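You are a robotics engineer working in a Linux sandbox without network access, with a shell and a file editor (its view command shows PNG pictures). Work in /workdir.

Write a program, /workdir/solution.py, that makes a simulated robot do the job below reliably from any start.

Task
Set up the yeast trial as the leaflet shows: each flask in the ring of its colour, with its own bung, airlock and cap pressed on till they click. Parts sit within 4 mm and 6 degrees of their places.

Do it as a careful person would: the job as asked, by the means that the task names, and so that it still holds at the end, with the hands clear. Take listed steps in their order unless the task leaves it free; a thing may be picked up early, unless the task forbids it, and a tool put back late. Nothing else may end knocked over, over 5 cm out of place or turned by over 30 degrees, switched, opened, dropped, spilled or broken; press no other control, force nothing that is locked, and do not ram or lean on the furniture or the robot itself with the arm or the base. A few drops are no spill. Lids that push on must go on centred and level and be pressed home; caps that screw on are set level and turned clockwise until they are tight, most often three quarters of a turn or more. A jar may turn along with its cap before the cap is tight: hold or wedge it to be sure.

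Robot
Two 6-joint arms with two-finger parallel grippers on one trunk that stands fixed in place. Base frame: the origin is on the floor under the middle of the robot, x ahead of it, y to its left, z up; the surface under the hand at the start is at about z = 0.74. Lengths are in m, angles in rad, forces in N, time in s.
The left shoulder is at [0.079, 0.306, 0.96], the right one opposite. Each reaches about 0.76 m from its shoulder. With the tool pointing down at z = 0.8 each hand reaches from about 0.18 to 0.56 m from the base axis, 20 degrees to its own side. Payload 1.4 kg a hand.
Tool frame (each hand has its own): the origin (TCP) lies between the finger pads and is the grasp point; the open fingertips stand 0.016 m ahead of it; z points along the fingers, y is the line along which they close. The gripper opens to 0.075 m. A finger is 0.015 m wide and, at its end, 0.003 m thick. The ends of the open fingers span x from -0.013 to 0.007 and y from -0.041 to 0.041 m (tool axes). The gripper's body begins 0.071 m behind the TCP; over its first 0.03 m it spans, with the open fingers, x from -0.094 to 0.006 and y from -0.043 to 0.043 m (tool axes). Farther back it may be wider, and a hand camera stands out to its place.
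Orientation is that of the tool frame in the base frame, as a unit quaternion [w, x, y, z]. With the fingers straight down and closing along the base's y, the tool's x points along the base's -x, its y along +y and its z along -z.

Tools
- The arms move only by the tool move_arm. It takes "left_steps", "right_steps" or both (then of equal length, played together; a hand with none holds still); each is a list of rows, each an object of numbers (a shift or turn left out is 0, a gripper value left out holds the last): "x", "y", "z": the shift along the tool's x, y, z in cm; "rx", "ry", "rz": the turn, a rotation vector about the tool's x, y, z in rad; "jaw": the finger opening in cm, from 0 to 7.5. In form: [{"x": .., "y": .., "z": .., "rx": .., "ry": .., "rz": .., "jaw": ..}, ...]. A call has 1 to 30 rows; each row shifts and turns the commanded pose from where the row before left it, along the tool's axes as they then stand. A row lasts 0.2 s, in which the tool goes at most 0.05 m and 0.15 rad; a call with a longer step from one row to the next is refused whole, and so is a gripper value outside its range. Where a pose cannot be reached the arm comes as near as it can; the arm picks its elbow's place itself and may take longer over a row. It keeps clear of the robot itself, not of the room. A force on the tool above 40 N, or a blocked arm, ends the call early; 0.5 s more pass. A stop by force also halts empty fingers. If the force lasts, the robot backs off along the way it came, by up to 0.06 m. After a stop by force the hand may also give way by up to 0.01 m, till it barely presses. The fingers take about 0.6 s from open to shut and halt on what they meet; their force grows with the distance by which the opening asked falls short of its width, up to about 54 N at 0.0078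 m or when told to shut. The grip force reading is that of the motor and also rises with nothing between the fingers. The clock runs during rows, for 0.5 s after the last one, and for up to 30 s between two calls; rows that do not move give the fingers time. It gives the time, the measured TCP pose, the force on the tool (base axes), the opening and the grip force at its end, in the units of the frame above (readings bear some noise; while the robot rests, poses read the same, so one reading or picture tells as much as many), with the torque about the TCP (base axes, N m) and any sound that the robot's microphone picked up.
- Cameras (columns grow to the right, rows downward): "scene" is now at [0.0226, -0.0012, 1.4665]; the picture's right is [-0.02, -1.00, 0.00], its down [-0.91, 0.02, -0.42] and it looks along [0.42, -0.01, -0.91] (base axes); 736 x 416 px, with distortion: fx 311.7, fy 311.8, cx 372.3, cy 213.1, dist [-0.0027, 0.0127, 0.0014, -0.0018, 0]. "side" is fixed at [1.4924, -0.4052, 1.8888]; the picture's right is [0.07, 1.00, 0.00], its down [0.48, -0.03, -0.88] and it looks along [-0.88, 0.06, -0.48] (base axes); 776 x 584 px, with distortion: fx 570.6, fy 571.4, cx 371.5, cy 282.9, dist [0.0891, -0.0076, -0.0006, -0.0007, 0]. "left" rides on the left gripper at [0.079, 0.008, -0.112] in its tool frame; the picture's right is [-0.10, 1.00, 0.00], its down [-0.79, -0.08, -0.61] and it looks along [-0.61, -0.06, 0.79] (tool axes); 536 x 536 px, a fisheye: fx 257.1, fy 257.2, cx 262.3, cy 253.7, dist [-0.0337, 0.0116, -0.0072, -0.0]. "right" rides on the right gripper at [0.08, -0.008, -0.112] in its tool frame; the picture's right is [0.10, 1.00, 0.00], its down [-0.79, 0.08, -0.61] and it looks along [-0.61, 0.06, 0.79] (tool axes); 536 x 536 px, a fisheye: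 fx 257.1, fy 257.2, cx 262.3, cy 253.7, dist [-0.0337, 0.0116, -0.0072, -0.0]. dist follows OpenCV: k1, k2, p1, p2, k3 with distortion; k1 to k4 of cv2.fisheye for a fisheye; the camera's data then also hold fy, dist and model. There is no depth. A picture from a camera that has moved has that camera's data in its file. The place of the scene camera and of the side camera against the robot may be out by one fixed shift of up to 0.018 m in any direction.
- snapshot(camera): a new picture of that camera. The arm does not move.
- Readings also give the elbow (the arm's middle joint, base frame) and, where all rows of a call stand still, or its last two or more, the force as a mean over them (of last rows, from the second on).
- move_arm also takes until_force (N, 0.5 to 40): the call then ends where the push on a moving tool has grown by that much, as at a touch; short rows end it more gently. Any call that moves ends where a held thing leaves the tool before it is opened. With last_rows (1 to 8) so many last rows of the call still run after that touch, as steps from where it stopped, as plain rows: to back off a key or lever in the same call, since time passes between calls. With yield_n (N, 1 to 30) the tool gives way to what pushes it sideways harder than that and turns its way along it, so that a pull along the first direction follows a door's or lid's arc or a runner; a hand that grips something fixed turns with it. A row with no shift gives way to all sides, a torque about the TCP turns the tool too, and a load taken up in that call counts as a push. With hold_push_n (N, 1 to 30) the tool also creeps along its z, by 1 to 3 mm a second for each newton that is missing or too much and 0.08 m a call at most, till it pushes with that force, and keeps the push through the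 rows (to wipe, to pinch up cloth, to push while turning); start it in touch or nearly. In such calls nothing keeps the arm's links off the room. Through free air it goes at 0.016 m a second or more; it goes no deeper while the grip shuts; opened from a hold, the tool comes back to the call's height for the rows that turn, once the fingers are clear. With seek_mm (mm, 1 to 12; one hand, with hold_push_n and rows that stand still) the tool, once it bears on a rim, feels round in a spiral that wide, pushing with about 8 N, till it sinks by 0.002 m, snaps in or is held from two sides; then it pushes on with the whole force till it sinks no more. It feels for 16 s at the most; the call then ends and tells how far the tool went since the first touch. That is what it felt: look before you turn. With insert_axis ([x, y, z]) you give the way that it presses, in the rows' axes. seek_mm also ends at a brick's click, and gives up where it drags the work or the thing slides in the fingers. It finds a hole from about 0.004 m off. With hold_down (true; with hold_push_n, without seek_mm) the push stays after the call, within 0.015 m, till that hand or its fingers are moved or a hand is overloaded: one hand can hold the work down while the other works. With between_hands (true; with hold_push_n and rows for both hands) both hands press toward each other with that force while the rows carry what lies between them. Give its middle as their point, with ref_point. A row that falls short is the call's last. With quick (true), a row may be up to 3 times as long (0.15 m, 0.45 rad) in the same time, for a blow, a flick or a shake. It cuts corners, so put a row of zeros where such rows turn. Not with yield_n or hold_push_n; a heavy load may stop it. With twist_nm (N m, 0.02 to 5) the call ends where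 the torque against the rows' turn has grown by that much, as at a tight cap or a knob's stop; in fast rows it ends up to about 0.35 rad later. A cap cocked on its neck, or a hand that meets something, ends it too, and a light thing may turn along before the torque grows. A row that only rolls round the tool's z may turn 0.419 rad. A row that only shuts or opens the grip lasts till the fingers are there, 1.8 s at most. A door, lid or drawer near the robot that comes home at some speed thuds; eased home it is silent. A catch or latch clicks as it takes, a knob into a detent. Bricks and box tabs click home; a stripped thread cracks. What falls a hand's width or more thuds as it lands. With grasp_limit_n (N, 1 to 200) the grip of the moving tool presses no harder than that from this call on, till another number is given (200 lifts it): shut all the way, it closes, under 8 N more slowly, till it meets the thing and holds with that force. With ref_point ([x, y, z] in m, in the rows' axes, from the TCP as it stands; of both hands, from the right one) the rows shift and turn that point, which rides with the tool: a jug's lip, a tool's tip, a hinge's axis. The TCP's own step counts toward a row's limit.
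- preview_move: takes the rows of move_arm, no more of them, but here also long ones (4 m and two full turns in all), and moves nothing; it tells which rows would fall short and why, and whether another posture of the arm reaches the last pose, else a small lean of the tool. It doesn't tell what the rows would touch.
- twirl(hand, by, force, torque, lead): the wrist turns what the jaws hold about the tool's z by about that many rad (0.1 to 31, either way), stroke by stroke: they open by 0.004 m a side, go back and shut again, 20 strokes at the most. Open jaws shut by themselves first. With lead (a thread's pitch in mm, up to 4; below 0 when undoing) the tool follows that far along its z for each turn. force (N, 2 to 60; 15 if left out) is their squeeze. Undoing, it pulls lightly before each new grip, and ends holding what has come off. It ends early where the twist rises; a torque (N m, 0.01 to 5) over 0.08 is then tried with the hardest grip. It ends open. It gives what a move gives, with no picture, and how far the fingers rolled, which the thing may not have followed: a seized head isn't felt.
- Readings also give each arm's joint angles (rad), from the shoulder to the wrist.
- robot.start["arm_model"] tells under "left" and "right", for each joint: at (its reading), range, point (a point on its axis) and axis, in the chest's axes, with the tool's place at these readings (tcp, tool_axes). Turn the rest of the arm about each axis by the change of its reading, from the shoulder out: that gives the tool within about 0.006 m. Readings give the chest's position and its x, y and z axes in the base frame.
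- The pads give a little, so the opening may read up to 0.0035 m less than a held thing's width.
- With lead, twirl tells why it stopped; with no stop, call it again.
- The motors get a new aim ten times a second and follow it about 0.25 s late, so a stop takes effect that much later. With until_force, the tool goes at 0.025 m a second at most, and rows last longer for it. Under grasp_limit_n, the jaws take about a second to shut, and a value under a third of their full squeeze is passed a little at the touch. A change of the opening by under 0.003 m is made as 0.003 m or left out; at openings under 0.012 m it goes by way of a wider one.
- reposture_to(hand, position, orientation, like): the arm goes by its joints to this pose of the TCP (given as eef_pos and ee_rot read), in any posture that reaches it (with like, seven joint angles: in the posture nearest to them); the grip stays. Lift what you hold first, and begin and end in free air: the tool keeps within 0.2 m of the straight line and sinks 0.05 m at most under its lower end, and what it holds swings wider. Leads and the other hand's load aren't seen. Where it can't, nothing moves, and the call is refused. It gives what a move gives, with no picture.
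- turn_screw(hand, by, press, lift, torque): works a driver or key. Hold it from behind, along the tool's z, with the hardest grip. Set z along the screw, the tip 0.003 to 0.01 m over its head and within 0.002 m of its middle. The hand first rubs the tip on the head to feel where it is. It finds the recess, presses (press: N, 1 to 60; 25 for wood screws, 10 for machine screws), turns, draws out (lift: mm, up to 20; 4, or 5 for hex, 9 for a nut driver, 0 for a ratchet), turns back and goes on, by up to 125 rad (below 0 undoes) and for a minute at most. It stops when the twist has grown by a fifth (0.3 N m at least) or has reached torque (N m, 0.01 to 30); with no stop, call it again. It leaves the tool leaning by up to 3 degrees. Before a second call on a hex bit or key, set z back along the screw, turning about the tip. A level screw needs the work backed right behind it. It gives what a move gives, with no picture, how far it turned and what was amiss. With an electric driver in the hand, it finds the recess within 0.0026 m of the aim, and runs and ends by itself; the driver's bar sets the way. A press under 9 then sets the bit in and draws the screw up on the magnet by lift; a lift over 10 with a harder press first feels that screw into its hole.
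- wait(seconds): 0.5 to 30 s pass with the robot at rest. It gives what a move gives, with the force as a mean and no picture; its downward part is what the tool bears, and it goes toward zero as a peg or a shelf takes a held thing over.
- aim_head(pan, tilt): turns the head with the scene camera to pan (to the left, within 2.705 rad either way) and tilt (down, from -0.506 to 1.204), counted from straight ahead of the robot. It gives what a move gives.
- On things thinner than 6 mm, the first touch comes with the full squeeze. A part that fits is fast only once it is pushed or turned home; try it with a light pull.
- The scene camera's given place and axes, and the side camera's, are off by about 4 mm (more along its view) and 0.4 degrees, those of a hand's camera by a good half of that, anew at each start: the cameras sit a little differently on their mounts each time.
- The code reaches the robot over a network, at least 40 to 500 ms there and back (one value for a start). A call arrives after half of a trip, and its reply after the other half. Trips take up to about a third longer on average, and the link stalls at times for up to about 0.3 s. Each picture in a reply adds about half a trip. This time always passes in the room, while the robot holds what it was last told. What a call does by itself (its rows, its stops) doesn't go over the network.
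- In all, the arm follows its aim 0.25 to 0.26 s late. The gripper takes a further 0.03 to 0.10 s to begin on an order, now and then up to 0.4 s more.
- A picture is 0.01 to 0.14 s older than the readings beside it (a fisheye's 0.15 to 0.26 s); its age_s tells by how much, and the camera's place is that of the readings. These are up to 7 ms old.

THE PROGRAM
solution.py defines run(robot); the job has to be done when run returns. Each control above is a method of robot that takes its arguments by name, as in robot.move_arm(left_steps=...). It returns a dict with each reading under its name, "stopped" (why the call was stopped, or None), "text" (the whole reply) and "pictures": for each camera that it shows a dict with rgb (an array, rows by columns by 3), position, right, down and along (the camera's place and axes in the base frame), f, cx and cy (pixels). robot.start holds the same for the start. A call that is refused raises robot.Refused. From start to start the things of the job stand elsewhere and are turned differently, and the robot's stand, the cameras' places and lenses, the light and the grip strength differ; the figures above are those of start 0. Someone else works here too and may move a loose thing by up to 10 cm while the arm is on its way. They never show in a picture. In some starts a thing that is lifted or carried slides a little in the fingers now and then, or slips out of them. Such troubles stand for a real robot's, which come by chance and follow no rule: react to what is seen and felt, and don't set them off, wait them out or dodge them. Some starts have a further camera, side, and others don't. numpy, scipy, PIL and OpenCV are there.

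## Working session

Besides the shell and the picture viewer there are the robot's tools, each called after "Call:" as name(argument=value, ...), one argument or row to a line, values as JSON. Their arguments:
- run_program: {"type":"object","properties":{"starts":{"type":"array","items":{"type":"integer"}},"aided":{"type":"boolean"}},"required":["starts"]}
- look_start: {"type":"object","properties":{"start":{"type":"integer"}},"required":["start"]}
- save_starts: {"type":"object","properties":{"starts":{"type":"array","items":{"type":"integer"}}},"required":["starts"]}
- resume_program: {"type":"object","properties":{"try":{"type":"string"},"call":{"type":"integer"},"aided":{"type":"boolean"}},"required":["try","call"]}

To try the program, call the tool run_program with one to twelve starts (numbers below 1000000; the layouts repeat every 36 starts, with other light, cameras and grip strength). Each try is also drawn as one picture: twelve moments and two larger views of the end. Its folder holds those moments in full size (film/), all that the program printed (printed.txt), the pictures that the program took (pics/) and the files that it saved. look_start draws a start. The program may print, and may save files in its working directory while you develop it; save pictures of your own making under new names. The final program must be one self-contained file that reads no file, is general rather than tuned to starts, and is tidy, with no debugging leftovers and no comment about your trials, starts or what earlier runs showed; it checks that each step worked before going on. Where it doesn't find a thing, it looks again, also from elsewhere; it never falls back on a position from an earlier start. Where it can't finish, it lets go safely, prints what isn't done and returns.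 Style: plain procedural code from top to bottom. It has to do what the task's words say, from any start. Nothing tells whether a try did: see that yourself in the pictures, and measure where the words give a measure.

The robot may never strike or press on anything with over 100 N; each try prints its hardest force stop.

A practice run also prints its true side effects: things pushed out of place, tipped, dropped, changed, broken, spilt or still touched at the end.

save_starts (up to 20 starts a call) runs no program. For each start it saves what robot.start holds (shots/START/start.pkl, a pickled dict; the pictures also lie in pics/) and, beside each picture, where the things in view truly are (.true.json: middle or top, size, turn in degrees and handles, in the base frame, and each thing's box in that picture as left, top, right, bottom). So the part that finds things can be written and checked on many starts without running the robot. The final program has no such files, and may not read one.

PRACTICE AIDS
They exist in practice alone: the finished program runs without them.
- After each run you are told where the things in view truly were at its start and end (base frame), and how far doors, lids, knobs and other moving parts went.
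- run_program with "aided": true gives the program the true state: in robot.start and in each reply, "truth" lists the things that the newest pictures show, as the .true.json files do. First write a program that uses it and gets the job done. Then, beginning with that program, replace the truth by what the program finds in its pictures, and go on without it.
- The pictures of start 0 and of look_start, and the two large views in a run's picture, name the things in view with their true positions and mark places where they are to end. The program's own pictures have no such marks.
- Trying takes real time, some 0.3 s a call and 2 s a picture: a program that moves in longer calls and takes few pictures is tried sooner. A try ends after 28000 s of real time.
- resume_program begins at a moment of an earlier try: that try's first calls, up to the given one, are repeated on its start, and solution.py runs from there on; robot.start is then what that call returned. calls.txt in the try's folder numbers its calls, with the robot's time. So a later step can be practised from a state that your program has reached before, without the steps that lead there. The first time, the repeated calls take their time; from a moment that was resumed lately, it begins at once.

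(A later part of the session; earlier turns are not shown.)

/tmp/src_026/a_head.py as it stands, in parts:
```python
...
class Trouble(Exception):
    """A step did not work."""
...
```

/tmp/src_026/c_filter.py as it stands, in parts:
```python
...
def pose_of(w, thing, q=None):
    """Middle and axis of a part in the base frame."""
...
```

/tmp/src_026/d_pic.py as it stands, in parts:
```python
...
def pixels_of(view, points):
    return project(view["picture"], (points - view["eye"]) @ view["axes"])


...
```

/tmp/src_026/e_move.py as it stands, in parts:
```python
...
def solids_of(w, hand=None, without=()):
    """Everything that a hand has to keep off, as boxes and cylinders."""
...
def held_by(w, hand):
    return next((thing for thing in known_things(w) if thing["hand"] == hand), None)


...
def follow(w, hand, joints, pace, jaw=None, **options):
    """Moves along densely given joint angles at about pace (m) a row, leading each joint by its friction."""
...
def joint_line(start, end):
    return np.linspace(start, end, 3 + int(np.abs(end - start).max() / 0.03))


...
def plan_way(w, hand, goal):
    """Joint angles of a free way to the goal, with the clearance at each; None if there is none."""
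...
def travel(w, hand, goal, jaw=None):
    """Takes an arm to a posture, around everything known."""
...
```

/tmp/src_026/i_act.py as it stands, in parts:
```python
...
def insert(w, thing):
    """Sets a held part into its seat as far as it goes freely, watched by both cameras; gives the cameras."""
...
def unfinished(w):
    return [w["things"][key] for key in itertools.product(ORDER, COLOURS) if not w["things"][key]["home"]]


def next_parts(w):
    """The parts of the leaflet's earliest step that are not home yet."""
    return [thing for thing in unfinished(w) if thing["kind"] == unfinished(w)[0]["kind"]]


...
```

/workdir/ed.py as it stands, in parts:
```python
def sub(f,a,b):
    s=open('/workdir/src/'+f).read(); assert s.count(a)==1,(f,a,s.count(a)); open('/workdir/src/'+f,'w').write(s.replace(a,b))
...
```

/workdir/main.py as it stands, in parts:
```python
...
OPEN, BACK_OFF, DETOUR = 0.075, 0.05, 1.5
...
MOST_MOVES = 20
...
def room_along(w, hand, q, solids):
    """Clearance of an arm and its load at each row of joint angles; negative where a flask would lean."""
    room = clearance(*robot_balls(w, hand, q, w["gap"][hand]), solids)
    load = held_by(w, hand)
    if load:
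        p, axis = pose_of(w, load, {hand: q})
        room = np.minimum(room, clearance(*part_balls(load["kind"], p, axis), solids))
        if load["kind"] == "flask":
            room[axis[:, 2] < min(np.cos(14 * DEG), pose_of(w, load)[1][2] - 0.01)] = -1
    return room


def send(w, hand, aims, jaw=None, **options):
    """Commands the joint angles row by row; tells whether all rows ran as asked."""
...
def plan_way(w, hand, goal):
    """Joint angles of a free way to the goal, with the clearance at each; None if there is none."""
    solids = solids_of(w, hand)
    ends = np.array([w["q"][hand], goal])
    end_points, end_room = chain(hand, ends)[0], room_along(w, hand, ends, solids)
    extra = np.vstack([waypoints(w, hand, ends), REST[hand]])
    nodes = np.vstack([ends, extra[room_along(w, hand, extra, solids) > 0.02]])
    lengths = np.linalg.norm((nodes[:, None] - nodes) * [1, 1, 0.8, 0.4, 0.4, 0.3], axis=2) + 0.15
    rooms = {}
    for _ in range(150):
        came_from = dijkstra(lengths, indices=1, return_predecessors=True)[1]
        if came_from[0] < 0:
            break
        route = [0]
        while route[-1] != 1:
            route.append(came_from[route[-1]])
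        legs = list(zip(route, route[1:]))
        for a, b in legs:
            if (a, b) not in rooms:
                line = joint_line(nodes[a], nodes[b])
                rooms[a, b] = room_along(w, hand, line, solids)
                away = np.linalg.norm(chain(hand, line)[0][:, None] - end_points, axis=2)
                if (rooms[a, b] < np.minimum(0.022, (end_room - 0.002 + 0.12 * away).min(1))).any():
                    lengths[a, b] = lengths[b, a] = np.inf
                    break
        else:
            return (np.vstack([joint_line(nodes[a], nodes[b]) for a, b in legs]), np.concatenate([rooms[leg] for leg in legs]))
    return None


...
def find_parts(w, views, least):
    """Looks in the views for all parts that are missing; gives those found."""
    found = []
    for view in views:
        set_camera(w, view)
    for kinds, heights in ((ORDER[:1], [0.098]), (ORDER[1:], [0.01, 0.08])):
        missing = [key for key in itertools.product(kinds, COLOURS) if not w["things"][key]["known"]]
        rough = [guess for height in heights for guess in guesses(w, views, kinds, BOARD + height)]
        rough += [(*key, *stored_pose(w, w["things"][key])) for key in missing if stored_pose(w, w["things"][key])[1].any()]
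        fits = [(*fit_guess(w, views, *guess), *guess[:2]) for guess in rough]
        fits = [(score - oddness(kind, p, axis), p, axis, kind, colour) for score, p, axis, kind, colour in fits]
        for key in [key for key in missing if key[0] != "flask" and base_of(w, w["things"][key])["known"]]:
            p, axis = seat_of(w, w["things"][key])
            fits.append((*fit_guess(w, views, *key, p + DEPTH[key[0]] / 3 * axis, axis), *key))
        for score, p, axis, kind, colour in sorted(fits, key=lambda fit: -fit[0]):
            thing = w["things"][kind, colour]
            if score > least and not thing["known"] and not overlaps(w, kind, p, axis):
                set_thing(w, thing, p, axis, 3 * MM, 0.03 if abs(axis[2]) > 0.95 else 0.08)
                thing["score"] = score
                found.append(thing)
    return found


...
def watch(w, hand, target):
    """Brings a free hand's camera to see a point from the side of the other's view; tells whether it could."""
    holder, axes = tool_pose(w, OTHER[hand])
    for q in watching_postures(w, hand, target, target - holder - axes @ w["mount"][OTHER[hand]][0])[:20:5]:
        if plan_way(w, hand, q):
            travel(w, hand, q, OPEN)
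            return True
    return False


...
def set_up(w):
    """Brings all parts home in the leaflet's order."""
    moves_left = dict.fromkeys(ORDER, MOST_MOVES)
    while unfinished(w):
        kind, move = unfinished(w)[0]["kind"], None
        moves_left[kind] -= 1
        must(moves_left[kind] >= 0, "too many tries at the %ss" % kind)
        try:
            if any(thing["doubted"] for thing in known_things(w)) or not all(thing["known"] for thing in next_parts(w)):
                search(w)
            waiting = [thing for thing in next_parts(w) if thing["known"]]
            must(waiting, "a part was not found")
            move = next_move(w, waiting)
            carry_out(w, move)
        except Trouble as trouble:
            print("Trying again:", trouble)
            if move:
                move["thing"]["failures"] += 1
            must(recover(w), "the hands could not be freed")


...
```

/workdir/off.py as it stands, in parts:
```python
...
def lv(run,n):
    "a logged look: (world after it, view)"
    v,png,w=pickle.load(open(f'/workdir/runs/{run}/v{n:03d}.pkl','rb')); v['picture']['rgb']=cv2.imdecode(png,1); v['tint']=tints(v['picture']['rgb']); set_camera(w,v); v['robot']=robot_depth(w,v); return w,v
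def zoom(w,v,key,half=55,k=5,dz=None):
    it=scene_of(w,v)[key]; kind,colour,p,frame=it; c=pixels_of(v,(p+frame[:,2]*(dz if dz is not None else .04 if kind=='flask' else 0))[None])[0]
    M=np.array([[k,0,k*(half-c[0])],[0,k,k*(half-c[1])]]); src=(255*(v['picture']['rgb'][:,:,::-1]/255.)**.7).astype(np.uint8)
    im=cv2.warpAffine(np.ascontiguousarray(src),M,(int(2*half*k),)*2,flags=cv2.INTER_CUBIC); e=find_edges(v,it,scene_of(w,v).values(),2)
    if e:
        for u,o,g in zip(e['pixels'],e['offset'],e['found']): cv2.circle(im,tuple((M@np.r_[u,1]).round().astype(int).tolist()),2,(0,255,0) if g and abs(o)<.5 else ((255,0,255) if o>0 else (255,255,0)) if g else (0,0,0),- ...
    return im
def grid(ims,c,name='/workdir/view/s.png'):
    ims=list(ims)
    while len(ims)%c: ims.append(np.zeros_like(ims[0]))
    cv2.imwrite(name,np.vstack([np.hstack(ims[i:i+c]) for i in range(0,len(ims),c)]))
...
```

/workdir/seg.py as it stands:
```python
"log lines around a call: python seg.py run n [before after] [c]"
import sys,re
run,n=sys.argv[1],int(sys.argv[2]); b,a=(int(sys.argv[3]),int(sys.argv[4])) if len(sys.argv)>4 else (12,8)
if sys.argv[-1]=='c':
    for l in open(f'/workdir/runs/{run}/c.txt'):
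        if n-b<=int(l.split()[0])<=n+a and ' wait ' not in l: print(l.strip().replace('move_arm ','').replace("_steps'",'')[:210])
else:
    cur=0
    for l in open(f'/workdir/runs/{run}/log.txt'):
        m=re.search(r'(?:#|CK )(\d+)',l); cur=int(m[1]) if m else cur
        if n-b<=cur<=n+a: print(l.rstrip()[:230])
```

```bash
cd /workdir && export OPENBLAS_NUM_THREADS=1 && cat > t21.py <<'E'
from off import *
w,v=lv('026_start48',208)
a=zoom(w,v,('flask','blue'),half=60,k=4)
b=cv2.resize(v['picture']['rgb'][:,:,::-1],(480,480))
grid([b,a],2)
print(pose_of(w,w['things']['flask','blue']), v['eye'])
E
python t21.py
```

```text
(array([0.524, 0.007, 0.814]), array([ 0.004, -0.004,  1.   ])) [0.446 0.115 0.996]
```

View /workdir/view/s.png

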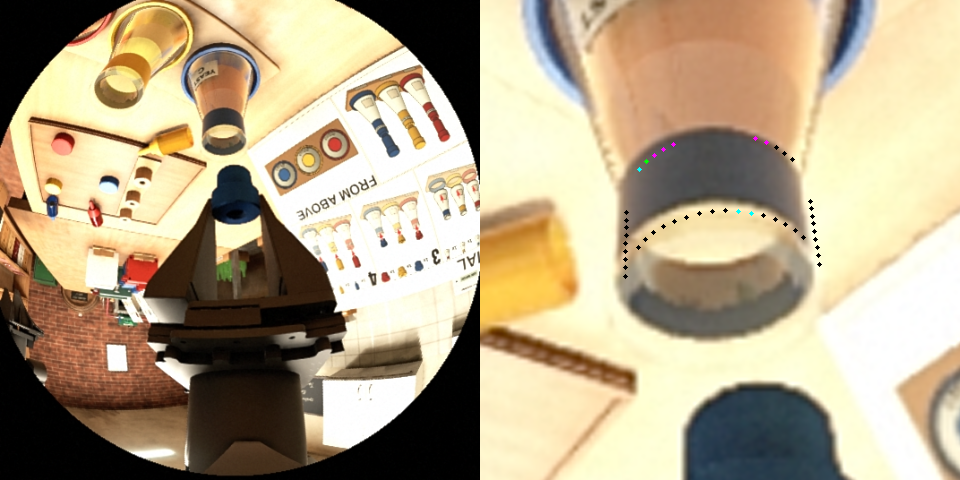

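```bash
cd /workdir && export OPENBLAS_NUM_THREADS=1 && cat > t22.py <<'E'
import glob,re,numpy as np,collections
D=collections.defaultdict(list)
for f in glob.glob('/workdir/runs/02[3-6]_start*/log.txt'):
    for l in open(f):
        if 'look#' in l:
            for k,c,s in re.findall(r' ([a-z]{2})(\d+)/([\d.]+)',l):
                if int(c)>=25: D[k].append((float(s),f.split('/')[-2],l.split()[0]))
for k in sorted(D):
    s=np.array([x[0] for x in D[k]]); print(k,len(s),'<.15',(s<.15).sum(),'<.3',(s<.3).sum(),'<.5',(s<.5).sum(),'<.7',(s<.7).sum(),'med',np.median(s))
print([x for x in D['fb'] if x[0]<.45])
E
python t22.py; python - <<'E'
import sys; sys.path.insert(0,'/workdir')
from off import *
w,v=lv('026_start48',208)
rgb=v['picture']['rgb']; p=pixels_of(v,np.array([[.524-.01,.007+.014,.814+.04]]))[0].astype(int); print(p,rgb[p[1]-2:p[1]+3,p[0]-2:p[0]+3].reshape(-1,3).mean(0), v['tint']['blue'][p[1],p[0]])
E
```

```text
ab 848 <.15 5 <.3 14 <.5 69 <.7 174 med 0.9
ar 842 <.15 1 <.3 4 <.5 7 <.7 49 med 0.92
ay 848 <.15 2 <.3 4 <.5 10 <.7 101 med 0.89
bb 721 <.15 9 <.3 10 <.5 14 <.7 48 med 0.96
br 725 <.15 1 <.3 1 <.5 7 <.7 50 med 0.94
by 673 <.15 3 <.3 3 <.5 11 <.7 47 med 0.92
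cb 467 <.15 2 <.3 3 <.5 9 <.7 34 med 0.95
cr 520 <.15 6 <.3 34 <.5 37 <.7 46 med 0.95
cy 453 <.15 4 <.3 8 <.5 21 <.7 66 med 0.9
fb 702 <.15 11 <.3 12 <.5 14 <.7 31 med 0.92
fr 715 <.15 4 <.3 4 <.5 4 <.7 6 med 0.96
fy 699 <.15 4 <.3 4 <.5 8 <.7 15 med 0.92
rb 324 <.15 16 <.3 36 <.5 36 <.7 41 med 0.85
rr 310 <.15 9 <.3 19 <.5 19 <.7 20 med 0.92
ry 320 <.15 10 <.3 27 <.5 29 <.7 39 med 0.85
[(0.0, '024_start29', 'look#43'), (0.02, '026_start56', 'look#43'), (0.0, '026_start56', 'look#46'), (0.0, '026_start56', 'look#49'), (0.04, '025_start39', 'look#704'), (0.23, '026_start58', 'look#606'), (0.09, '026_start48', 'look#208'), (0.43, '023_start24', 'look#242'), (0.04, '023_start18', 'look#43'), (0.04, '023_start18', 'look#46'), (0.0, '023_start18', 'look#49'), (0.44, '023_start13', 'look#252'), (0.05, '025_start40', 'look#43'), (0.02, '025_start40', 'look#46')]
[250 131] [46.   46.12 45.84] 0.44756055
```

```bash
cd /workdir && python seg.py 026_start56 582 14 2; python seg.py 026_start56 582 8 2 c; python seg.py 026_start52 476 16 2;  python seg.py 026_start52 476 3 2 c; cat plan.py | head -40; cat devlib.py | head -120
```

```text
  look#570 r ar124/0.88 [1.3mm 1.0d] ([0.644, -0.265, 0.807], 90)
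  lower from [-168.5   35.7 -141.9  -28.8   49.2]
  lowered 1.4 [-167.9   35.4 -148.4  -28.7   49.3]
  look#582 r ar133/0.85 [9.3mm 1.6d] ([0.401, -0.063, 0.756], 90)
  done False  ([0.401, -0.063, 0.756], 90)
CK 582
== red airlock right gam 60 cost 1.0 gap 50   t=1066.0
574 {'right: 3} 1054.4 r [0.3922, -0.0456, 0.7631] g0.0301 f26.0 F[0.4, 0.9, 1.1] []
575 {'right: 3} 1055.9 r [0.3926, -0.0455, 0.7619] g0.0301 f25.4 F[0.6, 0.8, 4.1] []
576 {'right: 3} 1057.4 r [0.393, -0.0457, 0.7619] g0.0301 f26.0 F[-4.2, -0.8, 6.3] []
577 {'right: 3} 1059.0 r [0.3932, -0.0459, 0.762] g0.0301 f25.7 F[3.1, 1.0, 5.9] []
578 {'right: 3} 1060.5 r [0.3932, -0.0451, 0.7627] g0.0301 f25.3 F[-2.4, -1.1, 0.7] []
579 {'right: 4} 1062.4 r [0.3935, -0.045, 0.762] g0.05 f0.0 F[0.8, 1.0, 0.3] []
580 {'right: 6} 1064.6 r [0.4064, -0.0733, 0.7989] g0.05 f0.1 F[0.0, 0.7, -2.1] []
583 {'right: 4} 1069.6 r [0.4067, -0.0736, 0.799] g0.05 f0.0 F[-0.1, 0.1, -1.2] []
584 {'right: 16} 1073.8 r [0.3838, -0.0415, 0.8074] g0.05 f0.1 F[-1.5, -1.8, 1.2] []
  #468 move_arm ['heard: snap']
  pressed True Fmax 7.5 calls 7 gap 0.0311 [-0.6  1.1 -0.5 -0.4 -0.1]
  look#474 l br27/0.93 ar86/0.93 [1.1mm 0.1d] [1.1mm 0.0d] ([0.463, -0.08, 0.907], 0)
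  look#476 r br32/0.97 ar90/0.76 [1.0mm 0.2d] [0.7mm 0.1d] ([0.463, -0.08, 0.907], 0)
  done True [-0.2 -0.   0.1 -0.1 -0.1] ([0.463, -0.08, 0.907], 0)
CK 476
== blue airlock right gam -75 cost 3.1 gap 50 PARK  t=731.1
477 {'left: 19} 738.8 l [0.2123, 0.4569, 0.9809] g0.075 f0.1 F[2.8, 1.1, 0.0] []
478 {'right: 4} 740.3 r [0.455, -0.1212, 0.948] g0.05 f0.0 F[0.8, 0.2, -1.1] []
"dev: top-view drawing of a world, and last world of a run"
from off import *
import os,re
def lastw(run):
    f=sorted(glob.glob(f'/workdir/runs/{run}/v*.pkl'),key=lambda f:int(re.findall(r'v(\d+)',f)[-1]))[-1]
    w=pickle.load(open(f,'rb'))[2]
    for h in HANDS: w['q'][h]=REST[h]; w['gap'][h]=OPEN
    return w
def draw(w,centre,half=.2,px=420,extra=()):
    im=np.full((px,px,3),255,np.uint8); k=px/2/half
    f=lambda p:np.stack([px/2-(p[...,1]-centre[1])*k,px/2-(p[...,0]-centre[0])*k],-1).astype(np.int32)
    def solid(s,col):
        m,F,h,rd=s
        if rd: a=np.linspace(0,6.29,24); P=np.vstack([np.c_[h[0]*np.cos(a),h[0]*np.sin(a),np.full(24,z)] for z in(-h[2],h[2])])
        else: P=np.array(list(itertools.product((-1,1),repeat=3)))*h
        cv2.polylines(im,[cv2.convexHull(f(m+P@F.T))],True,col,1)
    for s in solids_of(w,None,known_things(w)): solid(s,(120,120,120))
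    for t in known_things(w):
        for row in BULK[t['kind']]: solid(drum(*pose_of(w,t),*row),dict(red=(0,0,255),yellow=(0,170,190),blue=(255,0,0))[t['colour']])
    for c,r in extra: cv2.circle(im,tuple(f(c).tolist()),int(r*k),(0,160,0),1)
    return im
import json
def T_of(s):
    out=[]
    for f in sorted(glob.glob(f'/workdir/shots/{s}/pics/*.true.json')):
        T=json.load(open(f)); T=T if isinstance(T,list) else T['things']; out.append(T)
    return max(out,key=len)
def firstw(run):
    f=sorted(glob.glob(f'/workdir/runs/{run}/ck_*.pkl'),key=lambda f:int(f.split('ck_')[1][:-4]))[0]
    return dict(bumps=[],evidence=[])|pickle.load(open(f,'rb'))[0]
"dev wrapper: logs calls, truth and views; checkpoints"
import sys,pickle,os,time,traceback; sys.path.insert(0,'/workdir')
import numpy as np, main
from main import *
from off import truth_of,KIND
np.set_printoptions(precision=2,suppress=True,linewidth=200)
LOG=open('log.txt','a',buffering=1)
CALLS=open('c.txt','a',buffering=1)
def log(*a): print(*a,file=LOG)
class Rob:
    def __init__(s,robot,n=0): s.r=robot; s.start=robot.start; s.Refused=robot.Refused; s.n=n; s.truth={}; s.calls=[]; s.w=None; s.active=None
    def moved(s,r):
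        for t in r['truth']:
            if t['name'] in KIND or t['name'] in('flask carrier','parts board'):
                old=s.truth.setdefault(t['name'],[]); c=np.array(t['centre']); d=min([np.linalg.norm((c-o)[:2]) for o in old],default=0)
                held=KIND.get(t['name'],1)==s.active or len(old)<(3 if t['name'] in KIND else 2 if 'board' in t['name'] else 1) and d>.1
                if d>.006 and s.n>40 and not held and not('board' in t['name'] and d>.08): log(f"MOVED#{s.n} {t['name']} {d*1000:.0f}mm {t['centre']} tilt {t['tilt']}")
                if d>.002 or not old: old.append(c)
    def __getattr__(s,name):
        def f(**kw):
            r=getattr(s.r,name)(**kw); s.n+=1
            ex=[l[:260] for l in r['text'].split('\n') if l.strip() and not l.startswith(('time','left_','right_','chest','head','left joints','right joints','elbow','stops so far'))]
            if name!='snapshot' and (ex or r.get('stopped')): log(f'  #{s.n} {name}',ex)
            if r.get('truth'): s.last=r['truth']; s.moved(r)
            if name in('move_arm','wait'): print(s.n,name,{k:len(v) if 'steps' in k else v for k,v in kw.items()},r['time'],*[f"{h[0]} {r[h+'_eef_pos']} g{r[h+'_opening']} f{r[h+'_finger_force']} F{r[h+'_wrist_force']}" for h in HANDS if name=='wait' or h+'_steps' in kw],ex,file=CALLS)
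            s.calls.append((s.n,name,kw,{k:v for k,v in r.items() if k not in('pictures','truth')},None if s.w is None else {h:s.w['aim'][h].copy() for h in HANDS}))
            return r
        return f
def tr(w,thing):
    "truth entry nearest to the estimate"
    T=[t for t in getattr(w['robot'],'last',[]) if KIND.get(t['name'])==thing['kind']]; p=pose_of(w,thing)[0]
    return min(T,key=lambda t:np.linalg.norm(t['centre']-p),default=None)
def save(w,tag):
    r=w['robot']; pickle.dump((w|dict(robot=None),r.n),open(f'ck_{tag}.pkl','wb')); log('CK',tag)
def restore(robot,path):
    w,n=pickle.load(open('/workdir/runs/'+path,'rb')); w.setdefault('evidence',[]); w.setdefault('bumps',[]); w['robot']=Rob(robot,n); w['robot'].w=w; return w
FULL=True
_observe=main.observe
def overlay(w,view,tag=''):
    im=cv2.resize(np.ascontiguousarray(view['picture']['rgb'][:,:,::-1]),None,fx=2,fy=2,interpolation=cv2.INTER_CUBIC); sc=scene_of(w,view)
    for k,(n,a) in view.get('fits',{}).items():
        e=find_edges(view,sc[k],sc.values(),2) if k in sc else None
        if e:
            for u,o,g in zip(e['pixels'],e['offset'],e['found']): cv2.circle(im,tuple((u*2+.5).round().astype(int).tolist()),1,(0,255,0) if g and abs(o)<1.2 else (255,0,255) if g else (0,0,0),-1)
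    cv2.putText(im,tag,(5,30),0,1,(255,255,255),2); return im
_look=main.look; _tv=main.take_view; _ob=main.observe; LAST={}
def take_view(w,hand):
    LAST['v']=_tv(w,hand); return LAST['v']
main.take_view=take_view
def ts(w,t):
    x=tr(w,t); return x and (x['centre'],x['tilt'])
def rel(w,t): return np.r_[(pose_of(w,t)[0]-seat_of(w,t)[0])*1000,(pose_of(w,t)[1]-seat_of(w,t)[1])[:2]/DEG].round(1)
def look(w,hand,*wanted):
    old=[stored_pose(w,t) for t in wanted]
    try: return _look(w,hand,*wanted)
    finally:
        v=LAST['v']; n=w['robot'].n
        if 'fits' in v:
            pickle.dump(({k:x for k,x in v.items() if k in('hand','q','gap','fits')}|dict(picture={k:x for k,x in v['picture'].items() if k!='rgb'},truth=getattr(w['robot'],'last',None),wanted=[(t['kind'],t['colour']) for t in wanted]),cv2.imencode('.png',v['picture']['rgb'])[1],w|dict(robot=None,cov=w['cov'].astype(np.float32))),open(f'v{n:03d}.pkl','wb'))
            sh=' '.join(f"[{np.linalg.norm(stored_pose(w,t)[0]-o[0])*1000:.1f}mm {np.linalg.norm(stored_pose(w,t)[1]-o[1])/DEG:.1f}d]" for t,o in zip(wanted,old))
            log(f'  look#{n} {hand[0]}',' '.join(f"{k[0][0]}{k[1][0]}{c}/{a:.2f}" for k,(c,a) in v['fits'].items() if c>=25 and a<.3 or any(w['things'][k] is t for t in wanted)),sh,ts(w,wanted[0]) if wanted else '')
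main.look=look
def force(w,h):
    r=w['reply']; return np.array(r.get(h+'_mean force',r[h+'_wrist_force']))
def wrap(name,before=None,after=None):
    f=getattr(main,name)
    def g(w,*a,**k):
        if before: before(w,*a,**k)
        r=f(w,*a,**k)
        if after: after(w,r,*a,**k)
        return r
    setattr(main,name,g)
def gam(a): return np.degrees(np.arctan2(-a[0],-a[2]))
def nm(t): return t['colour']+' '+t['kind']
def b_co(w,m):
    w['robot'].active=None; save(w,str(w['robot'].n)); t=m['thing']; log(f"== {nm(t)} {m['hand']} gam {gam(m['grip'][1][0]):.0f} cost {m['cost']:.1f} gap {m['gap']*1000:.0f}",'PARK' if m['goal'] else '','PRESSONLY' if t['placed'] else '',f"t={w['reply']['time']}")
wrap('carry_out',b_co,lambda w,r,m:log('  done',m['thing']['home'],rel(w,m['thing']) if not m['goal'] else '',ts(w,m['thing'])))
wrap('grasp',None,lambda w,r,m:setattr(w['robot'],'active',m['thing']['kind']) or log('  grasped',w['gap'][m['hand']],w['reply'][m['hand']+'_finger_force'],((stored_pose(w,m['thing'])[0]-m['grip'][0][0])*1000).round(1)))
wrap('lower',lambda w,t,p,a:log('  lower from',rel(w,t)),lambda w,r,t,p,a:log(f'  lowered {r*1000:.1f}',rel(w,t)))
wrap('ease_in',None,lambda w,r,t:log(f'  EASED {r*1000:.1f}',rel(w,t)))
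def a_press(w,r,t):
    C=[c for c in w['robot'].calls[LAST['n']:]]; h=t['hand']; log('  pressed',r,'Fmax',max(c[3][h+'_wrist_force'][2] for c in C),'calls',len(C),'gap',w['gap'][h],rel(w,t))
def b_press(w,t):
    LAST['n']=len(w['robot'].calls); log('  give',round(give(w,t['hand'],w['q'][t['hand']],pose_of(w,t)[0])*1000,1))
wrap('press',b_press,a_press)
wrap('watch',None,lambda w,r,*a:r or log('  NO WATCH'))
wrap('search',lambda w:log('SEARCH',w['robot'].n,[nm(t) for t in w['things'].values() if t['doubted'] or not t['known']]),lambda w,r:log('  missing',[nm(t) for t in w['things'].values() if not t['known']]))
_tour=main.tour
def tour(w,stops):
    V=_tour(w,stops); pickle.dump(([({k:x for k,x in v.items() if k in('hand','q','gap')}|dict(picture={k:x for k,x in v['picture'].items() if k!='rgb'}),cv2.imencode('.png',v['picture']['rgb'])[1]) for v in V],w|dict(robot=None),w['robot'].start),open(f"tour{w['robot'].n:03d}.pkl",'wb')); return V
main.tour=tour
wrap('survey',None,lambda w,r:log('surveyed; missing',[nm(t) for t in w['things'].values() if not t['known']]))
main.print=lambda *a:log('PRINT',*a)
def dev_run(robot,ck=None):
    try:
        if ck:
            w=restore(robot,ck); nw=main.new_world; main.new_world=lambda r:w; main.survey=lambda w:None; main.run(w['robot'])
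        else:
            r=Rob(robot); nw=main.new_world
            def new_world(rob): rob.w=nw(rob); return rob.w
            main.new_world=new_world; main.run(r)
    except Exception: log(traceback.format_exc()); print('CRASH')
```

```bash
cd /workdir && python seg.py 026_start56 600 16 22; python seg.py 026_start56 604 4 10 c; echo; python seg.py 026_start52 490 13 20;  python seg.py 026_start52 496 2 4 c
```

```text
  look#586 r ar126/1.00 [1.4mm 0.2d] ([0.401, -0.063, 0.756], 90)
  look#589 r ar138/0.99 [0.1mm 0.1d] ([0.401, -0.063, 0.756], 90)
  look#592 r ar154/0.95 [0.1mm 0.2d] ([0.401, -0.063, 0.756], 90)
  grasped 0.0306 26.1 [-0.2  0.   1.6]
  look#602 r ar105/1.00 [1.8mm 0.1d] ([0.402, -0.061, 0.799], 90)
  look#605 r br43/1.00 ar104/0.91 [0.3mm 0.3d] [0.5mm 0.0d] ([0.571, -0.085, 0.953], 2)
PRINT Trying again: no free way for the left arm
  lower from [-174.5   30.7 -139.1  -28.2   49.6]
  lowered 1.4 [-174.7   31.6 -147.7  -28.3   49.5]
  look#620 r ar128/0.99 [2.3mm 0.9d] ([0.406, -0.061, 0.756], 91)
CK 621
== red airlock right gam 70 cost 1.2 gap 50   t=1148.9
600 {'right: 6} 1096.9 r [0.3921, -0.0585, 0.8077] g0.0306 f26.8 F[0.3, 0.5, -1.0] []
603 {'right: 29} 1106.0 r [0.5736, -0.0885, 0.965] g0.0306 f25.8 F[-0.7, 1.0, 2.0] []
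606 {'right: 3} 1110.0 r [0.5809, -0.0987, 0.954] g0.0306 f26.1 F[3.5, 4.3, 1.6] []
607 {'right: 30} 1122.0 r [0.3935, -0.0654, 0.8066] g0.0306 f25.5 F[-4.8, -8.7, 1.5] []
608 {'right: 6} 1124.0 r [0.3929, -0.061, 0.7732] g0.0306 f25.6 F[-0.9, -1.7, 1.1] []
609 {'right: 3} 1125.5 r [0.3922, -0.0606, 0.7699] g0.0306 f25.8 F[-3.7, -5.1, 1.9] []
610 {'right: 3} 1127.1 r [0.391, -0.0608, 0.7663] g0.0306 f25.6 F[0.1, 0.0, 0.7] []
611 {'right: 3} 1128.7 r [0.392, -0.0605, 0.7651] g0.0306 f25.7 F[-2.5, -2.6, 1.4] []
612 {'right: 3} 1130.2 r [0.3922, -0.0602, 0.7649] g0.0306 f26.0 F[-0.3, -0.6, 3.1] []
613 {'right: 3} 1131.7 r [0.3927, -0.0604, 0.7648] g0.0306 f25.7 F[0.9, 2.2, 4.3] []
614 {'right: 3} 1133.2 r [0.3924, -0.0602, 0.7643] g0.0306 f25.8 F[0.2, -0.2, 5.8] []

  look#481 r ab100/0.71 [0.2mm 0.1d] ([0.579, -0.4, 0.765], 90)
  look#484 r ab110/0.76 [0.2mm 0.0d] ([0.579, -0.4, 0.765], 90)
  look#487 r ab107/0.75 [0.1mm 0.0d] ([0.579, -0.4, 0.765], 90)
  grasped 0.031 26.9 [-1.2  0.   1. ]
  look#496 r ab94/0.91 [0.1mm 0.2d] ([0.575, -0.4, 0.804], 89)
PRINT Trying again: no free way for the right arm
  lower from [  48.8 -495.9 -133.9  -50.8   25.9]
  lowered -1.3 [  52.3 -496.  -143.8  -50.8   25.8]
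  look#510 r ab109/0.92 [1.2mm 0.7d] ([0.58, -0.401, 0.765], 90)
494 {'right: 6} 762.5 r [0.5589, -0.3904, 0.816] g0.031 f26.6 F[0.1, -0.1, -1.6] []
497 {'right: 6} 772.6 r [0.5615, -0.3907, 0.8722] g0.031 f27.4 F[8.0, -0.4, -0.2] []
498 {'right: 3} 774.5 r [0.5624, -0.3909, 0.8198] g0.031 f26.4 F[-12.0, 1.9, -0.3] []
499 {'right: 6} 776.3 r [0.5607, -0.3911, 0.7851] g0.031 f26.7 F[1.2, -0.6, 0.8] []
500 {'right: 3} 777.6 r [0.5602, -0.3904, 0.7796] g0.031 f26.9 F[-5.2, 0.1, -0.1] []
```

```bash
cd /workdir && cat ed.py && python - <<'E'
from ed import *
sub('e_move','''    """Joint angles of a free way to the goal, with the clearance at each; None if there is none."""
    solids = solids_of(w, hand)
''','''    """Joint angles of a free way to the goal, and a pace that suits the room along it; None if there is none."""
    solids, load = solids_of(w, hand), held_by(w, hand)
''')
sub('e_move','''            return (np.vstack([joint_line(nodes[a], nodes[b]) for a, b in legs]), np.concatenate([rooms[leg] for leg in legs]))
''','''            pace = np.clip(np.concatenate([rooms[leg] for leg in legs]), 0.008, 0.026 if load and load["kind"] == "flask" else 0.04)
            return np.vstack([joint_line(nodes[a], nodes[b]) for a, b in legs]), pace[1:]
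''')
sub('e_move','''    load = held_by(w, hand)
    for _ in range(3):
        way = plan_way(w, hand, goal)
        if way:
            pace = np.clip(way[1][1:], 0.008, 0.026 if load and load["kind"] == "flask" else 0.04)
            if follow(w, hand, way[0], pace, jaw):
                return
            if load:
                raise Trouble("the %(colour)s %(kind)s was not carried all the way" % load)
    raise''','''    load, ways = held_by(w, hand), (plan_way(w, hand, goal) for _ in range(6))
    for way in itertools.islice(filter(None, ways), 3):
        if follow(w, hand, *way, jaw):
            return
        if load:
            raise Trouble("the %(colour)s %(kind)s was not carried all the way" % load)
    raise''')
sub('h_look','''        if plan_way(w, hand, q):
            travel(w, hand, q, OPEN)
            return True
''','''        way = plan_way(w, hand, q)
        if way and follow(w, hand, *way, OPEN):
            return True
''')
sub('i_act','''        kind, move = unfinished(w)[0]["kind"], None
        moves_left[kind] -= 1
''','''        kind, move = unfinished(w)[0]["kind"], None
        needed = unfinished(w) if moves_left[kind] == MOST_MOVES else next_parts(w)
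        moves_left[kind] -= 1
''')
sub('i_act','''not all(thing["known"] for thing in next_parts(w)):''','''not all(thing["known"] for thing in needed):''')
sub('f_find','''                thing["score"] = score
''','')
E
./build.sh; cat src/b_kin.py src/c_filter.py; ls runs/026_start48 | grep -v '^v[0-9]\|^ck_'
```

```text
def sub(f,a,b):
    s=open('/workdir/src/'+f).read(); assert s.count(a)==1,(f,a,s.count(a)); open('/workdir/src/'+f,'w').write(s.replace(a,b))
def between(f,a,b,new):
    s=open('/workdir/src/'+f).read(); i=s.index(a); j=s.index(b,i+1) if b else len(s); open('/workdir/src/'+f,'w').write(s[:i]+new+s[j:])
# ---------------------------------------------------------------- geometry

def unit(v):
    return v / (np.linalg.norm(v, axis=-1, keepdims=True) + 1e-12)


def spin(axis, angle):
    """Rotation matrices about the x (0), y (1) or z (2) axis."""
    angle = np.asarray(angle, float)
    i, j = (axis + 1) % 3, (axis + 2) % 3
    matrix = np.zeros(angle.shape + (3, 3))
    matrix[..., axis, axis] = 1
    matrix[..., i, i] = matrix[..., j, j] = np.cos(angle)
    matrix[..., j, i] = np.sin(angle)
    matrix[..., i, j] = -np.sin(angle)
    return matrix


def turn(vector):
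    return Rotation.from_rotvec(vector).as_matrix()


def turn_between(start, end):
    """Rotation vector, in base axes, from one orientation to another."""
    return Rotation.from_matrix(end @ np.swapaxes(start, -1, -2)).as_rotvec()


def skew(v):
    return np.array([[0, -v[2], v[1]], [v[2], 0, -v[0]], [-v[1], v[0], 0]])


def frame_of(axis):
    """A frame with z along the axis; for a lying part its y is level."""
    y = unit(np.cross(UP, axis)) if abs(axis[2]) < 0.7 else unit(np.cross(axis, [1.0, 0, 0]))
    return np.c_[np.cross(y, axis), y, axis]


def tool_axes(heading, pitch):
    """Tool orientation with level jaws; pitch 0 points down, 90 degrees points along the heading."""
    return spin(2, heading) @ spin(1, np.pi / 2 - np.asarray(pitch)) @ LEVEL_TOOL


# ---------------------------------------------------------------- arm kinematics

def shoulder(hand):
    return np.array([0.06, 0.3 * HANDS[hand], 0.96])


def chain(hand, q):
    """Nominal tool position and axes, and a point on and the axis of each joint."""
    side = HANDS[hand]
    base = spin(2, -side * q[..., 0])
    upper = base @ spin(1, q[..., 1])
    fore = upper @ spin(1, q[..., 2] - np.pi / 2)
    link = fore @ spin(1, q[..., 3])
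    axes = link @ spin(2, side * (q[..., 4] - np.pi / 2)) @ spin(0, -side * q[..., 5]) @ LEVEL_TOOL
    top = shoulder(hand) + base @ [0.02, 0, 0]
    elbow = top + upper @ [0, 0, 0.264]
    bend = elbow + fore @ [0.245, 0, 0.06]
    wrist = bend + link @ [0.074, 0, 0]
    points = np.stack([shoulder(hand) + 0 * top, top, elbow, bend, wrist, wrist], -2)
    across = base[..., 1]
    hinges = np.stack([-side * base[..., 2], across, across, across, side * link[..., 2], -side * axes[..., 2]], -2)
    return wrist + axes @ WRIST_TO_TCP, axes, points, hinges


def arm_errors(w, hand):
    x = w["x"][ARM_SLOT[hand]:]
    return x[0:6] + x[6:12], x[12:15], x[15:18], turn(x[18:21])


def sag(q):
    return WRIST_SAG * np.sin(q[..., 1:4].sum(-1, keepdims=True)) * np.eye(6)[3]


def true_chain(w, hand, q):
    """As chain(), for joint readings, with the estimated errors of the arm."""
    offsets, base_shift, tool_shift, tool_turn = arm_errors(w, hand)
    p, axes, points, hinges = chain(hand, q + offsets + sag(q))
    return p + base_shift + axes @ tool_shift, axes @ tool_turn, points + base_shift, hinges


def solve_joints(w, hand, p, axes):
    """Joint readings that truly put the tool there, and their distance from the limits (rad)."""
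    side = HANDS[hand]
    offsets, base_shift, tool_shift, tool_turn = arm_errors(w, hand)
    axes = axes @ tool_turn.T
    wrist = p - axes @ (WRIST_TO_TCP + tool_shift) - base_shift - shoulder(hand)
    heading = np.arctan2(wrist[..., 1], wrist[..., 0])
    m = spin(2, -heading) @ axes @ LEVEL_TOOL.T
    dip = np.arctan2(m[..., 0, 0], m[..., 2, 0]) - np.pi / 2
    dip = np.where(dip < -np.pi / 2, dip + 2 * np.pi, dip)
    out = np.hypot(wrist[..., 0], wrist[..., 1]) - 0.02 - 0.074 * np.cos(dip)
    high = wrist[..., 2] + 0.074 * np.sin(dip)
    a, b = 0.264, np.hypot(0.245, 0.06)
    bend = np.arccos(np.clip((out ** 2 + high ** 2 - a * a - b * b) / (2 * a * b), -1, 1))
    lean = np.arctan2(out, high) - np.arctan2(b * np.sin(bend), a + b * np.cos(bend))
    elbow = bend + np.arctan2(0.06, 0.245)
    q = np.stack([-side * heading, lean, elbow, dip - lean - elbow + np.pi / 2,
                  np.pi / 2 + side * np.arcsin(np.clip(m[..., 1, 0], -1, 1)),
                  side * np.arctan2(m[..., 1, 2], m[..., 1, 1])], -1) - offsets
    q = q - sag(q)
    return q, np.minimum(q - JOINT_LOW, JOINT_HIGH - q).min(-1)


def take_reading(w, reply):
    """Notes a reply's joint angles (refined by the finer TCP reading), openings and clicks."""
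    w["reply"] = reply
    w["clicks"] += any(line.startswith("heard") and ("snap" in line or "click" in line) for line in reply["text"].splitlines())
    for hand in HANDS:
        q = np.array(reply[hand + "_joint angles"])[[0, 1, 3, 4, 5, 6]]
        p, _, points, hinges = chain(hand, q)
        lever = np.cross(hinges, p - points).T
        q = q + lever.T @ np.linalg.solve(lever @ lever.T + 0.01 * np.eye(3), reply[hand + "_eef_pos"] - p)
        moved = q[0] - w["read"].get(hand, q)[0]
        w["lash"][hand] = np.clip(w["lash"].get(hand, 0) - moved, -SHOULDER_BACKLASH, SHOULDER_BACKLASH)
        w["read"][hand] = q
        w["q"][hand] = q + w["lash"][hand] * np.eye(6)[0]
        w["gap"][hand] = reply[hand + "_opening"]


def tool_pose(w, hand):
    return true_chain(w, hand, w["q"][hand])[:2]


# ---------------------------------------------------------------- the filter

def new_world(robot):
    count = 2 * len(ARM_SIGMA) + 6 * len(PROFILE) * len(COLOURS)
    w = dict(robot=robot, x=np.zeros(count), cov=np.zeros((count, count)), things={}, read={}, lash={}, q={},
             gap={}, aim={}, drag={}, seen_at={}, mount={}, boards=[], sockets=[], rack=[], blocks=[], clicks=0,
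             evidence=[], bumps=[], rng=np.random.default_rng(0))
    for n, (kind, colour) in enumerate(itertools.product(PROFILE, COLOURS)):
        w["things"][kind, colour] = dict(kind=kind, colour=colour, slot=2 * len(ARM_SIGMA) + 6 * n,
                                         known=False, hand=None, placed=False, home=False, doubted=False, failures=0)
    take_reading(w, robot.start)
    for hand in HANDS:
        picture = robot.start["pictures"][hand]
        p, axes = chain(hand, w["q"][hand])[:2]
        camera = Rotation.from_matrix(np.c_[picture["right"], picture["down"], picture["along"]]).as_matrix()
        w["mount"][hand] = (picture["position"] - p) @ axes, axes.T @ camera
        w["aim"][hand], w["drag"][hand] = w["read"][hand], np.zeros(6)
        reset_block(w, ARM_SLOT[hand], np.diag(ARM_SIGMA ** 2))
    return w


def reset_block(w, slot, cov):
    block = slice(slot, slot + len(cov))
    w["cov"][block] = 0
    w["cov"][:, block] = 0
    w["cov"][block, block] = cov


def spread(axis, shift, tilt):
    """Covariance of a part's middle and axis."""
    cov = np.zeros((6, 6))
    cov[:3, :3] = np.diag(np.ones(3) * shift) ** 2
    cov[3:, 3:] = tilt ** 2 * (np.eye(3) - np.outer(axis, axis))
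    return cov


def set_thing(w, thing, p, axis, shift, tilt):
    """Starts a part's estimate anew; that of a held part is in the tool frame."""
    w["x"][thing["slot"]:thing["slot"] + 6] = np.r_[p, axis]
    reset_block(w, thing["slot"], spread(axis, shift, tilt))
    thing["known"] = True


def loosen(w, thing, shift, tilt, swing):
    block, axis = slice(thing["slot"], thing["slot"] + 6), stored_pose(w, thing)[1]
    sideways = np.r_[0, 0, 0, swing * np.cross(UP, axis)]
    w["cov"][block, block] += spread(axis, shift, tilt) + np.outer(sideways, sideways)


def stored_pose(w, thing):
    x = w["x"][thing["slot"]:thing["slot"] + 6]
    return x[:3].copy(), unit(x[3:])


def pose_of(w, thing, q=None):
    """Middle and axis of a part in the base frame."""
    p, axis = stored_pose(w, thing)
    if not thing["hand"]:
        return p, axis
    tool, axes = true_chain(w, thing["hand"], (q or w["q"])[thing["hand"]])[:2]
    return tool + axes @ p, axes @ axis


def among(thing, things):
    return any(thing is other for other in things)


def known_things(w):
    return [thing for thing in w["things"].values() if thing["known"]]


def arm_twist(w, hand, q):
    """How the hand turns and shifts (about the origin) with the filter's state."""
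    p, axes, points, hinges = true_chain(w, hand, q)
    joints = np.r_[hinges.T, np.cross(points, hinges).T]
    zero = np.zeros((3, 3))
    block = np.c_[joints, joints, np.r_[zero, np.eye(3)], np.r_[zero, axes], np.r_[axes, skew(p) @ axes]]
    twist = np.zeros((6, len(w["x"])))
    twist[:, ARM_SLOT[hand]:ARM_SLOT[hand] + len(ARM_SIGMA)] = block
    return twist


def pose_twist(p, axis):
    """How a part turns and shifts (about the origin) with its middle and axis."""
    return np.block([[np.zeros((3, 3)), skew(axis)], [np.eye(3), skew(p) @ skew(axis)]])


def relative_twist(w, view, thing):
    """How a part moves against a view's camera with the filter's state."""
    twist = -arm_twist(w, view["hand"], view["q"][view["hand"]])
    own = pose_twist(*pose_of(w, thing, view["q"]))
    if thing["hand"]:
        q = view["q"][thing["hand"]]
        twist += arm_twist(w, thing["hand"], q)
        own = own @ np.kron(np.eye(2), true_chain(w, thing["hand"], q)[1])
    twist[:, thing["slot"]:thing["slot"] + 6] = own
    return twist


def renew_play(w, q):
    """The joints' play changes as far as the arms have moved since the last picture."""
    for hand in HANDS:
        moved = np.abs(q[hand] - w["seen_at"].get(hand, q[hand]))
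        keep = np.exp(-(moved + 0.3 * moved.max()) / 0.15)
        block = slice(ARM_SLOT[hand] + 6, ARM_SLOT[hand] + 12)
        w["x"][block] *= keep
        w["cov"][block] *= keep[:, None]
        w["cov"][:, block] *= keep
        w["cov"][block, block] += np.diag((1 - keep ** 2) * ARM_SIGMA[6:12] ** 2)
        w["seen_at"][hand] = q[hand]


def posterior(cov, information):
    merged = np.linalg.solve(np.eye(len(cov)) + cov @ information, cov)
    return (merged + merged.T) / 2


def constrain(w, rows, miss, sigma):
    """A plain Kalman update."""
    gain = w["cov"] @ rows.T @ np.linalg.inv(rows @ w["cov"] @ rows.T + np.diag(np.ones(len(rows)) * sigma) ** 2)
    w["x"] += gain @ miss
    w["cov"] -= gain @ rows @ w["cov"]
    w["cov"] = (w["cov"] + w["cov"].T) / 2


def state_rows(w, thing):
    return np.eye(len(w["x"]))[thing["slot"]:thing["slot"] + 6]


def edge_terms(edges, shift, reach):
    """Normal equations of one outline, robustly weighted, with a common bias of its edges left free."""
    rows = np.c_[edges["rows"], np.ones(len(edges["rows"]))][edges["found"]]
    offsets = edges["offset"][edges["found"]]
    miss = offsets - rows[:, :6] @ shift
    weight = min(1.0, 16 / len(rows)) / 0.4 ** 2 / (1 + (miss / (0.3 * reach)) ** 2)
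    h, b = (rows.T * weight) @ rows, (rows.T * weight) @ offsets
    gain = h[:6, 6] / (h[6, 6] + 1 / 0.25 ** 2)
    return h[:6, :6] - np.outer(gain, h[6, :6]), b[:6] - gain * b[6]


def agreement(edges):
    """Share of an outline's visible points that lie on an edge of its colour."""
    return np.mean(edges["found"] & (np.abs(edges["offset"]) < 1.2))


def observe(w, view):
    """Updates the filter from one picture; returns (visible points, agreement) by part."""
    renew_play(w, view["q"])
    prior = w["x"].copy()
    set_camera(w, view)
    reaches = {}
    for thing in known_things(w):
        line = pose_of(w, thing, view["q"])[0] - view["eye"]
        distance = np.linalg.norm(line)
        if distance < (0.6 if thing["kind"] == "ring" else 0.48) and line @ view["axes"][:, 2] > 0.35 * distance:
            twist = relative_twist(w, view, thing)
            ends = view["eye"] + line + np.outer([-0.03, 0.03], pose_of(w, thing, view["q"])[1])
            doubt = max(np.trace(m @ w["cov"] @ m.T) for m in [skew(line / distance) @ np.c_[-skew(end), np.eye(3)] @ twist for end in ends])
            reaches[thing["kind"], thing["colour"]] = np.clip(2.5 * np.sqrt(doubt) * view["picture"]["f"] / distance, 2, 14)
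    fits, information = {}, np.zeros_like(w["cov"])
    rounds = 3 + int(np.log(max(reaches.values(), default=2) / 2) / np.log(1.6))
    for n in range(rounds):
        scene = scene_of(w, view)
        terms = []
        for key, first in reaches.items():
            reach = max(2, round(first / 1.6 ** n))
            edges = find_edges(view, scene[key], scene.values(), reach)
            fits[key] = (len(edges["offset"]), agreement(edges)) if edges else (0, 0.0)
            if edges and edges["found"].sum() >= 6 and (fits[key][1] if n == rounds - 1 else edges["found"].mean()) > 0.35:
                terms.append((edges, relative_twist(w, view, w["things"][key]), reach))
        step = np.zeros_like(prior)
        for _ in range(3):
            information, pull = np.zeros_like(w["cov"]), np.zeros_like(prior)
            for edges, twist, reach in terms:
                h, b = edge_terms(edges, twist @ step, reach)
                information += twist.T @ h @ twist
                pull += twist.T @ b
            step = prior - w["x"] + posterior(w["cov"], information) @ (pull + information @ (w["x"] - prior))
        w["x"] += step
        set_camera(w, view)
    w["cov"] = posterior(w["cov"], information)
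    return fits


c.txt
calls.txt
film
film.png
log.txt
pics
printed.txt
solution.py
tour038.pkl
tour233.pklTraceback (most recent call last):
  File "<stdin>", line 2, in <module>
  File "/workdir/ed.py", line 2, in sub
    s=open('/workdir/src/'+f).read(); assert s.count(a)==1,(f,a,s.count(a)); open('/workdir/src/'+f,'w').write(s.replace(a,b))
      ~~~~^^^^^^^^^^^^^^^^^^^
FileNotFoundError: [Errno 2] No such file or directory: '/workdir/src/e_move'
```

```bash
cd /workdir && python - <<'E'
from ed import *
sub('e_move.py','''    """Joint angles of a free way to the goal, with the clearance at each; None if there is none."""
    solids = solids_of(w, hand)
''','''    """Joint angles of a free way to the goal, and a pace that suits the room along it; None if there is none."""
    solids, load = solids_of(w, hand), held_by(w, hand)
''')
sub('e_move.py','''            return (np.vstack([joint_line(nodes[a], nodes[b]) for a, b in legs]), np.concatenate([rooms[leg] for leg in legs]))
''','''            pace = np.clip(np.concatenate([rooms[leg] for leg in legs]), 0.008, 0.026 if load and load["kind"] == "flask" else 0.04)
            return np.vstack([joint_line(nodes[a], nodes[b]) for a, b in legs]), pace[1:]
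''')
sub('e_move.py','''    load = held_by(w, hand)
    for _ in range(3):
        way = plan_way(w, hand, goal)
        if way:
            pace = np.clip(way[1][1:], 0.008, 0.026 if load and load["kind"] == "flask" else 0.04)
            if follow(w, hand, way[0], pace, jaw):
                return
            if load:
                raise Trouble("the %(colour)s %(kind)s was not carried all the way" % load)
    raise''','''    load, ways = held_by(w, hand), (plan_way(w, hand, goal) for _ in range(6))
    for way in itertools.islice(filter(None, ways), 3):
        if follow(w, hand, *way, jaw):
            return
        if load:
            raise Trouble("the %(colour)s %(kind)s was not carried all the way" % load)
    raise''')
sub('h_look.py','''        if plan_way(w, hand, q):
            travel(w, hand, q, OPEN)
            return True
''','''        way = plan_way(w, hand, q)
        if way and follow(w, hand, *way, OPEN):
            return True
''')
sub('i_act.py','''        kind, move = unfinished(w)[0]["kind"], None
        moves_left[kind] -= 1
''','''        kind, move = unfinished(w)[0]["kind"], None
        needed = unfinished(w) if moves_left[kind] == MOST_MOVES else next_parts(w)
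        moves_left[kind] -= 1
''')
sub('i_act.py','''not all(thing["known"] for thing in next_parts(w)):''','''not all(thing["known"] for thing in needed):''')
sub('f_find.py','''                thing["score"] = score
''','')
E
./build.sh; cat > lint.py <<'E'
import ast,re,sys
s=open('main.py').read(); T=ast.parse(s)
names=[n.name for n in T.body if isinstance(n,(ast.FunctionDef,ast.ClassDef))]
for n in T.body:
    if isinstance(n,ast.Assign):
        names+=[x.id for t in n.targets for x in ast.walk(t) if isinstance(x,ast.Name)]
used=[x.id for x in ast.walk(T) if isinstance(x,ast.Name) and isinstance(x.ctx,ast.Load)]
print('unused',[n for n in names if n not in used]); print('dups',{n for n in names if names.count(n)>1})
for f in T.body:
    if isinstance(f,ast.FunctionDef):
        L={x.id for x in ast.walk(f) if isinstance(x,ast.Name) and isinstance(x.ctx,ast.Load)}
        S={x.id for x in ast.walk(f) if isinstance(x,ast.Name) and isinstance(x.ctx,ast.Store)}|{a.arg for a in f.args.args}
        if S-L-{'_'}: print(f.name,'unused',S-L-{'_'})
        if S&set(names): print(f.name,'shadows',S&set(names))
import collections
K=collections.Counter(re.findall(r'\["(\w+)"\]',s)); print({k:c for k,c in K.items() if c<2})
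print('long',[(i+1,len(l)) for i,l in enumerate(s.split('\n')) if len(l)>140])
print(len(s.split('\n')),len(s))
E
python lint.py
```

```text
unused ['run']
dups set()
waypoints shadows {'lift'}
watching_postures unused {'camera'}
watching_postures shadows {'sight'}
{'reply': 1, 'right': 1, 'down': 1, 'along': 1, 'position': 1, 'jaw': 1, 'grip': 1, 'spin': 1}
long [(383, 141), (577, 151), (718, 143), (1149, 173), (1165, 149), (1191, 145), (1303, 142), (1401, 150), (1553, 142), (1580, 144)]
1975 97555
```

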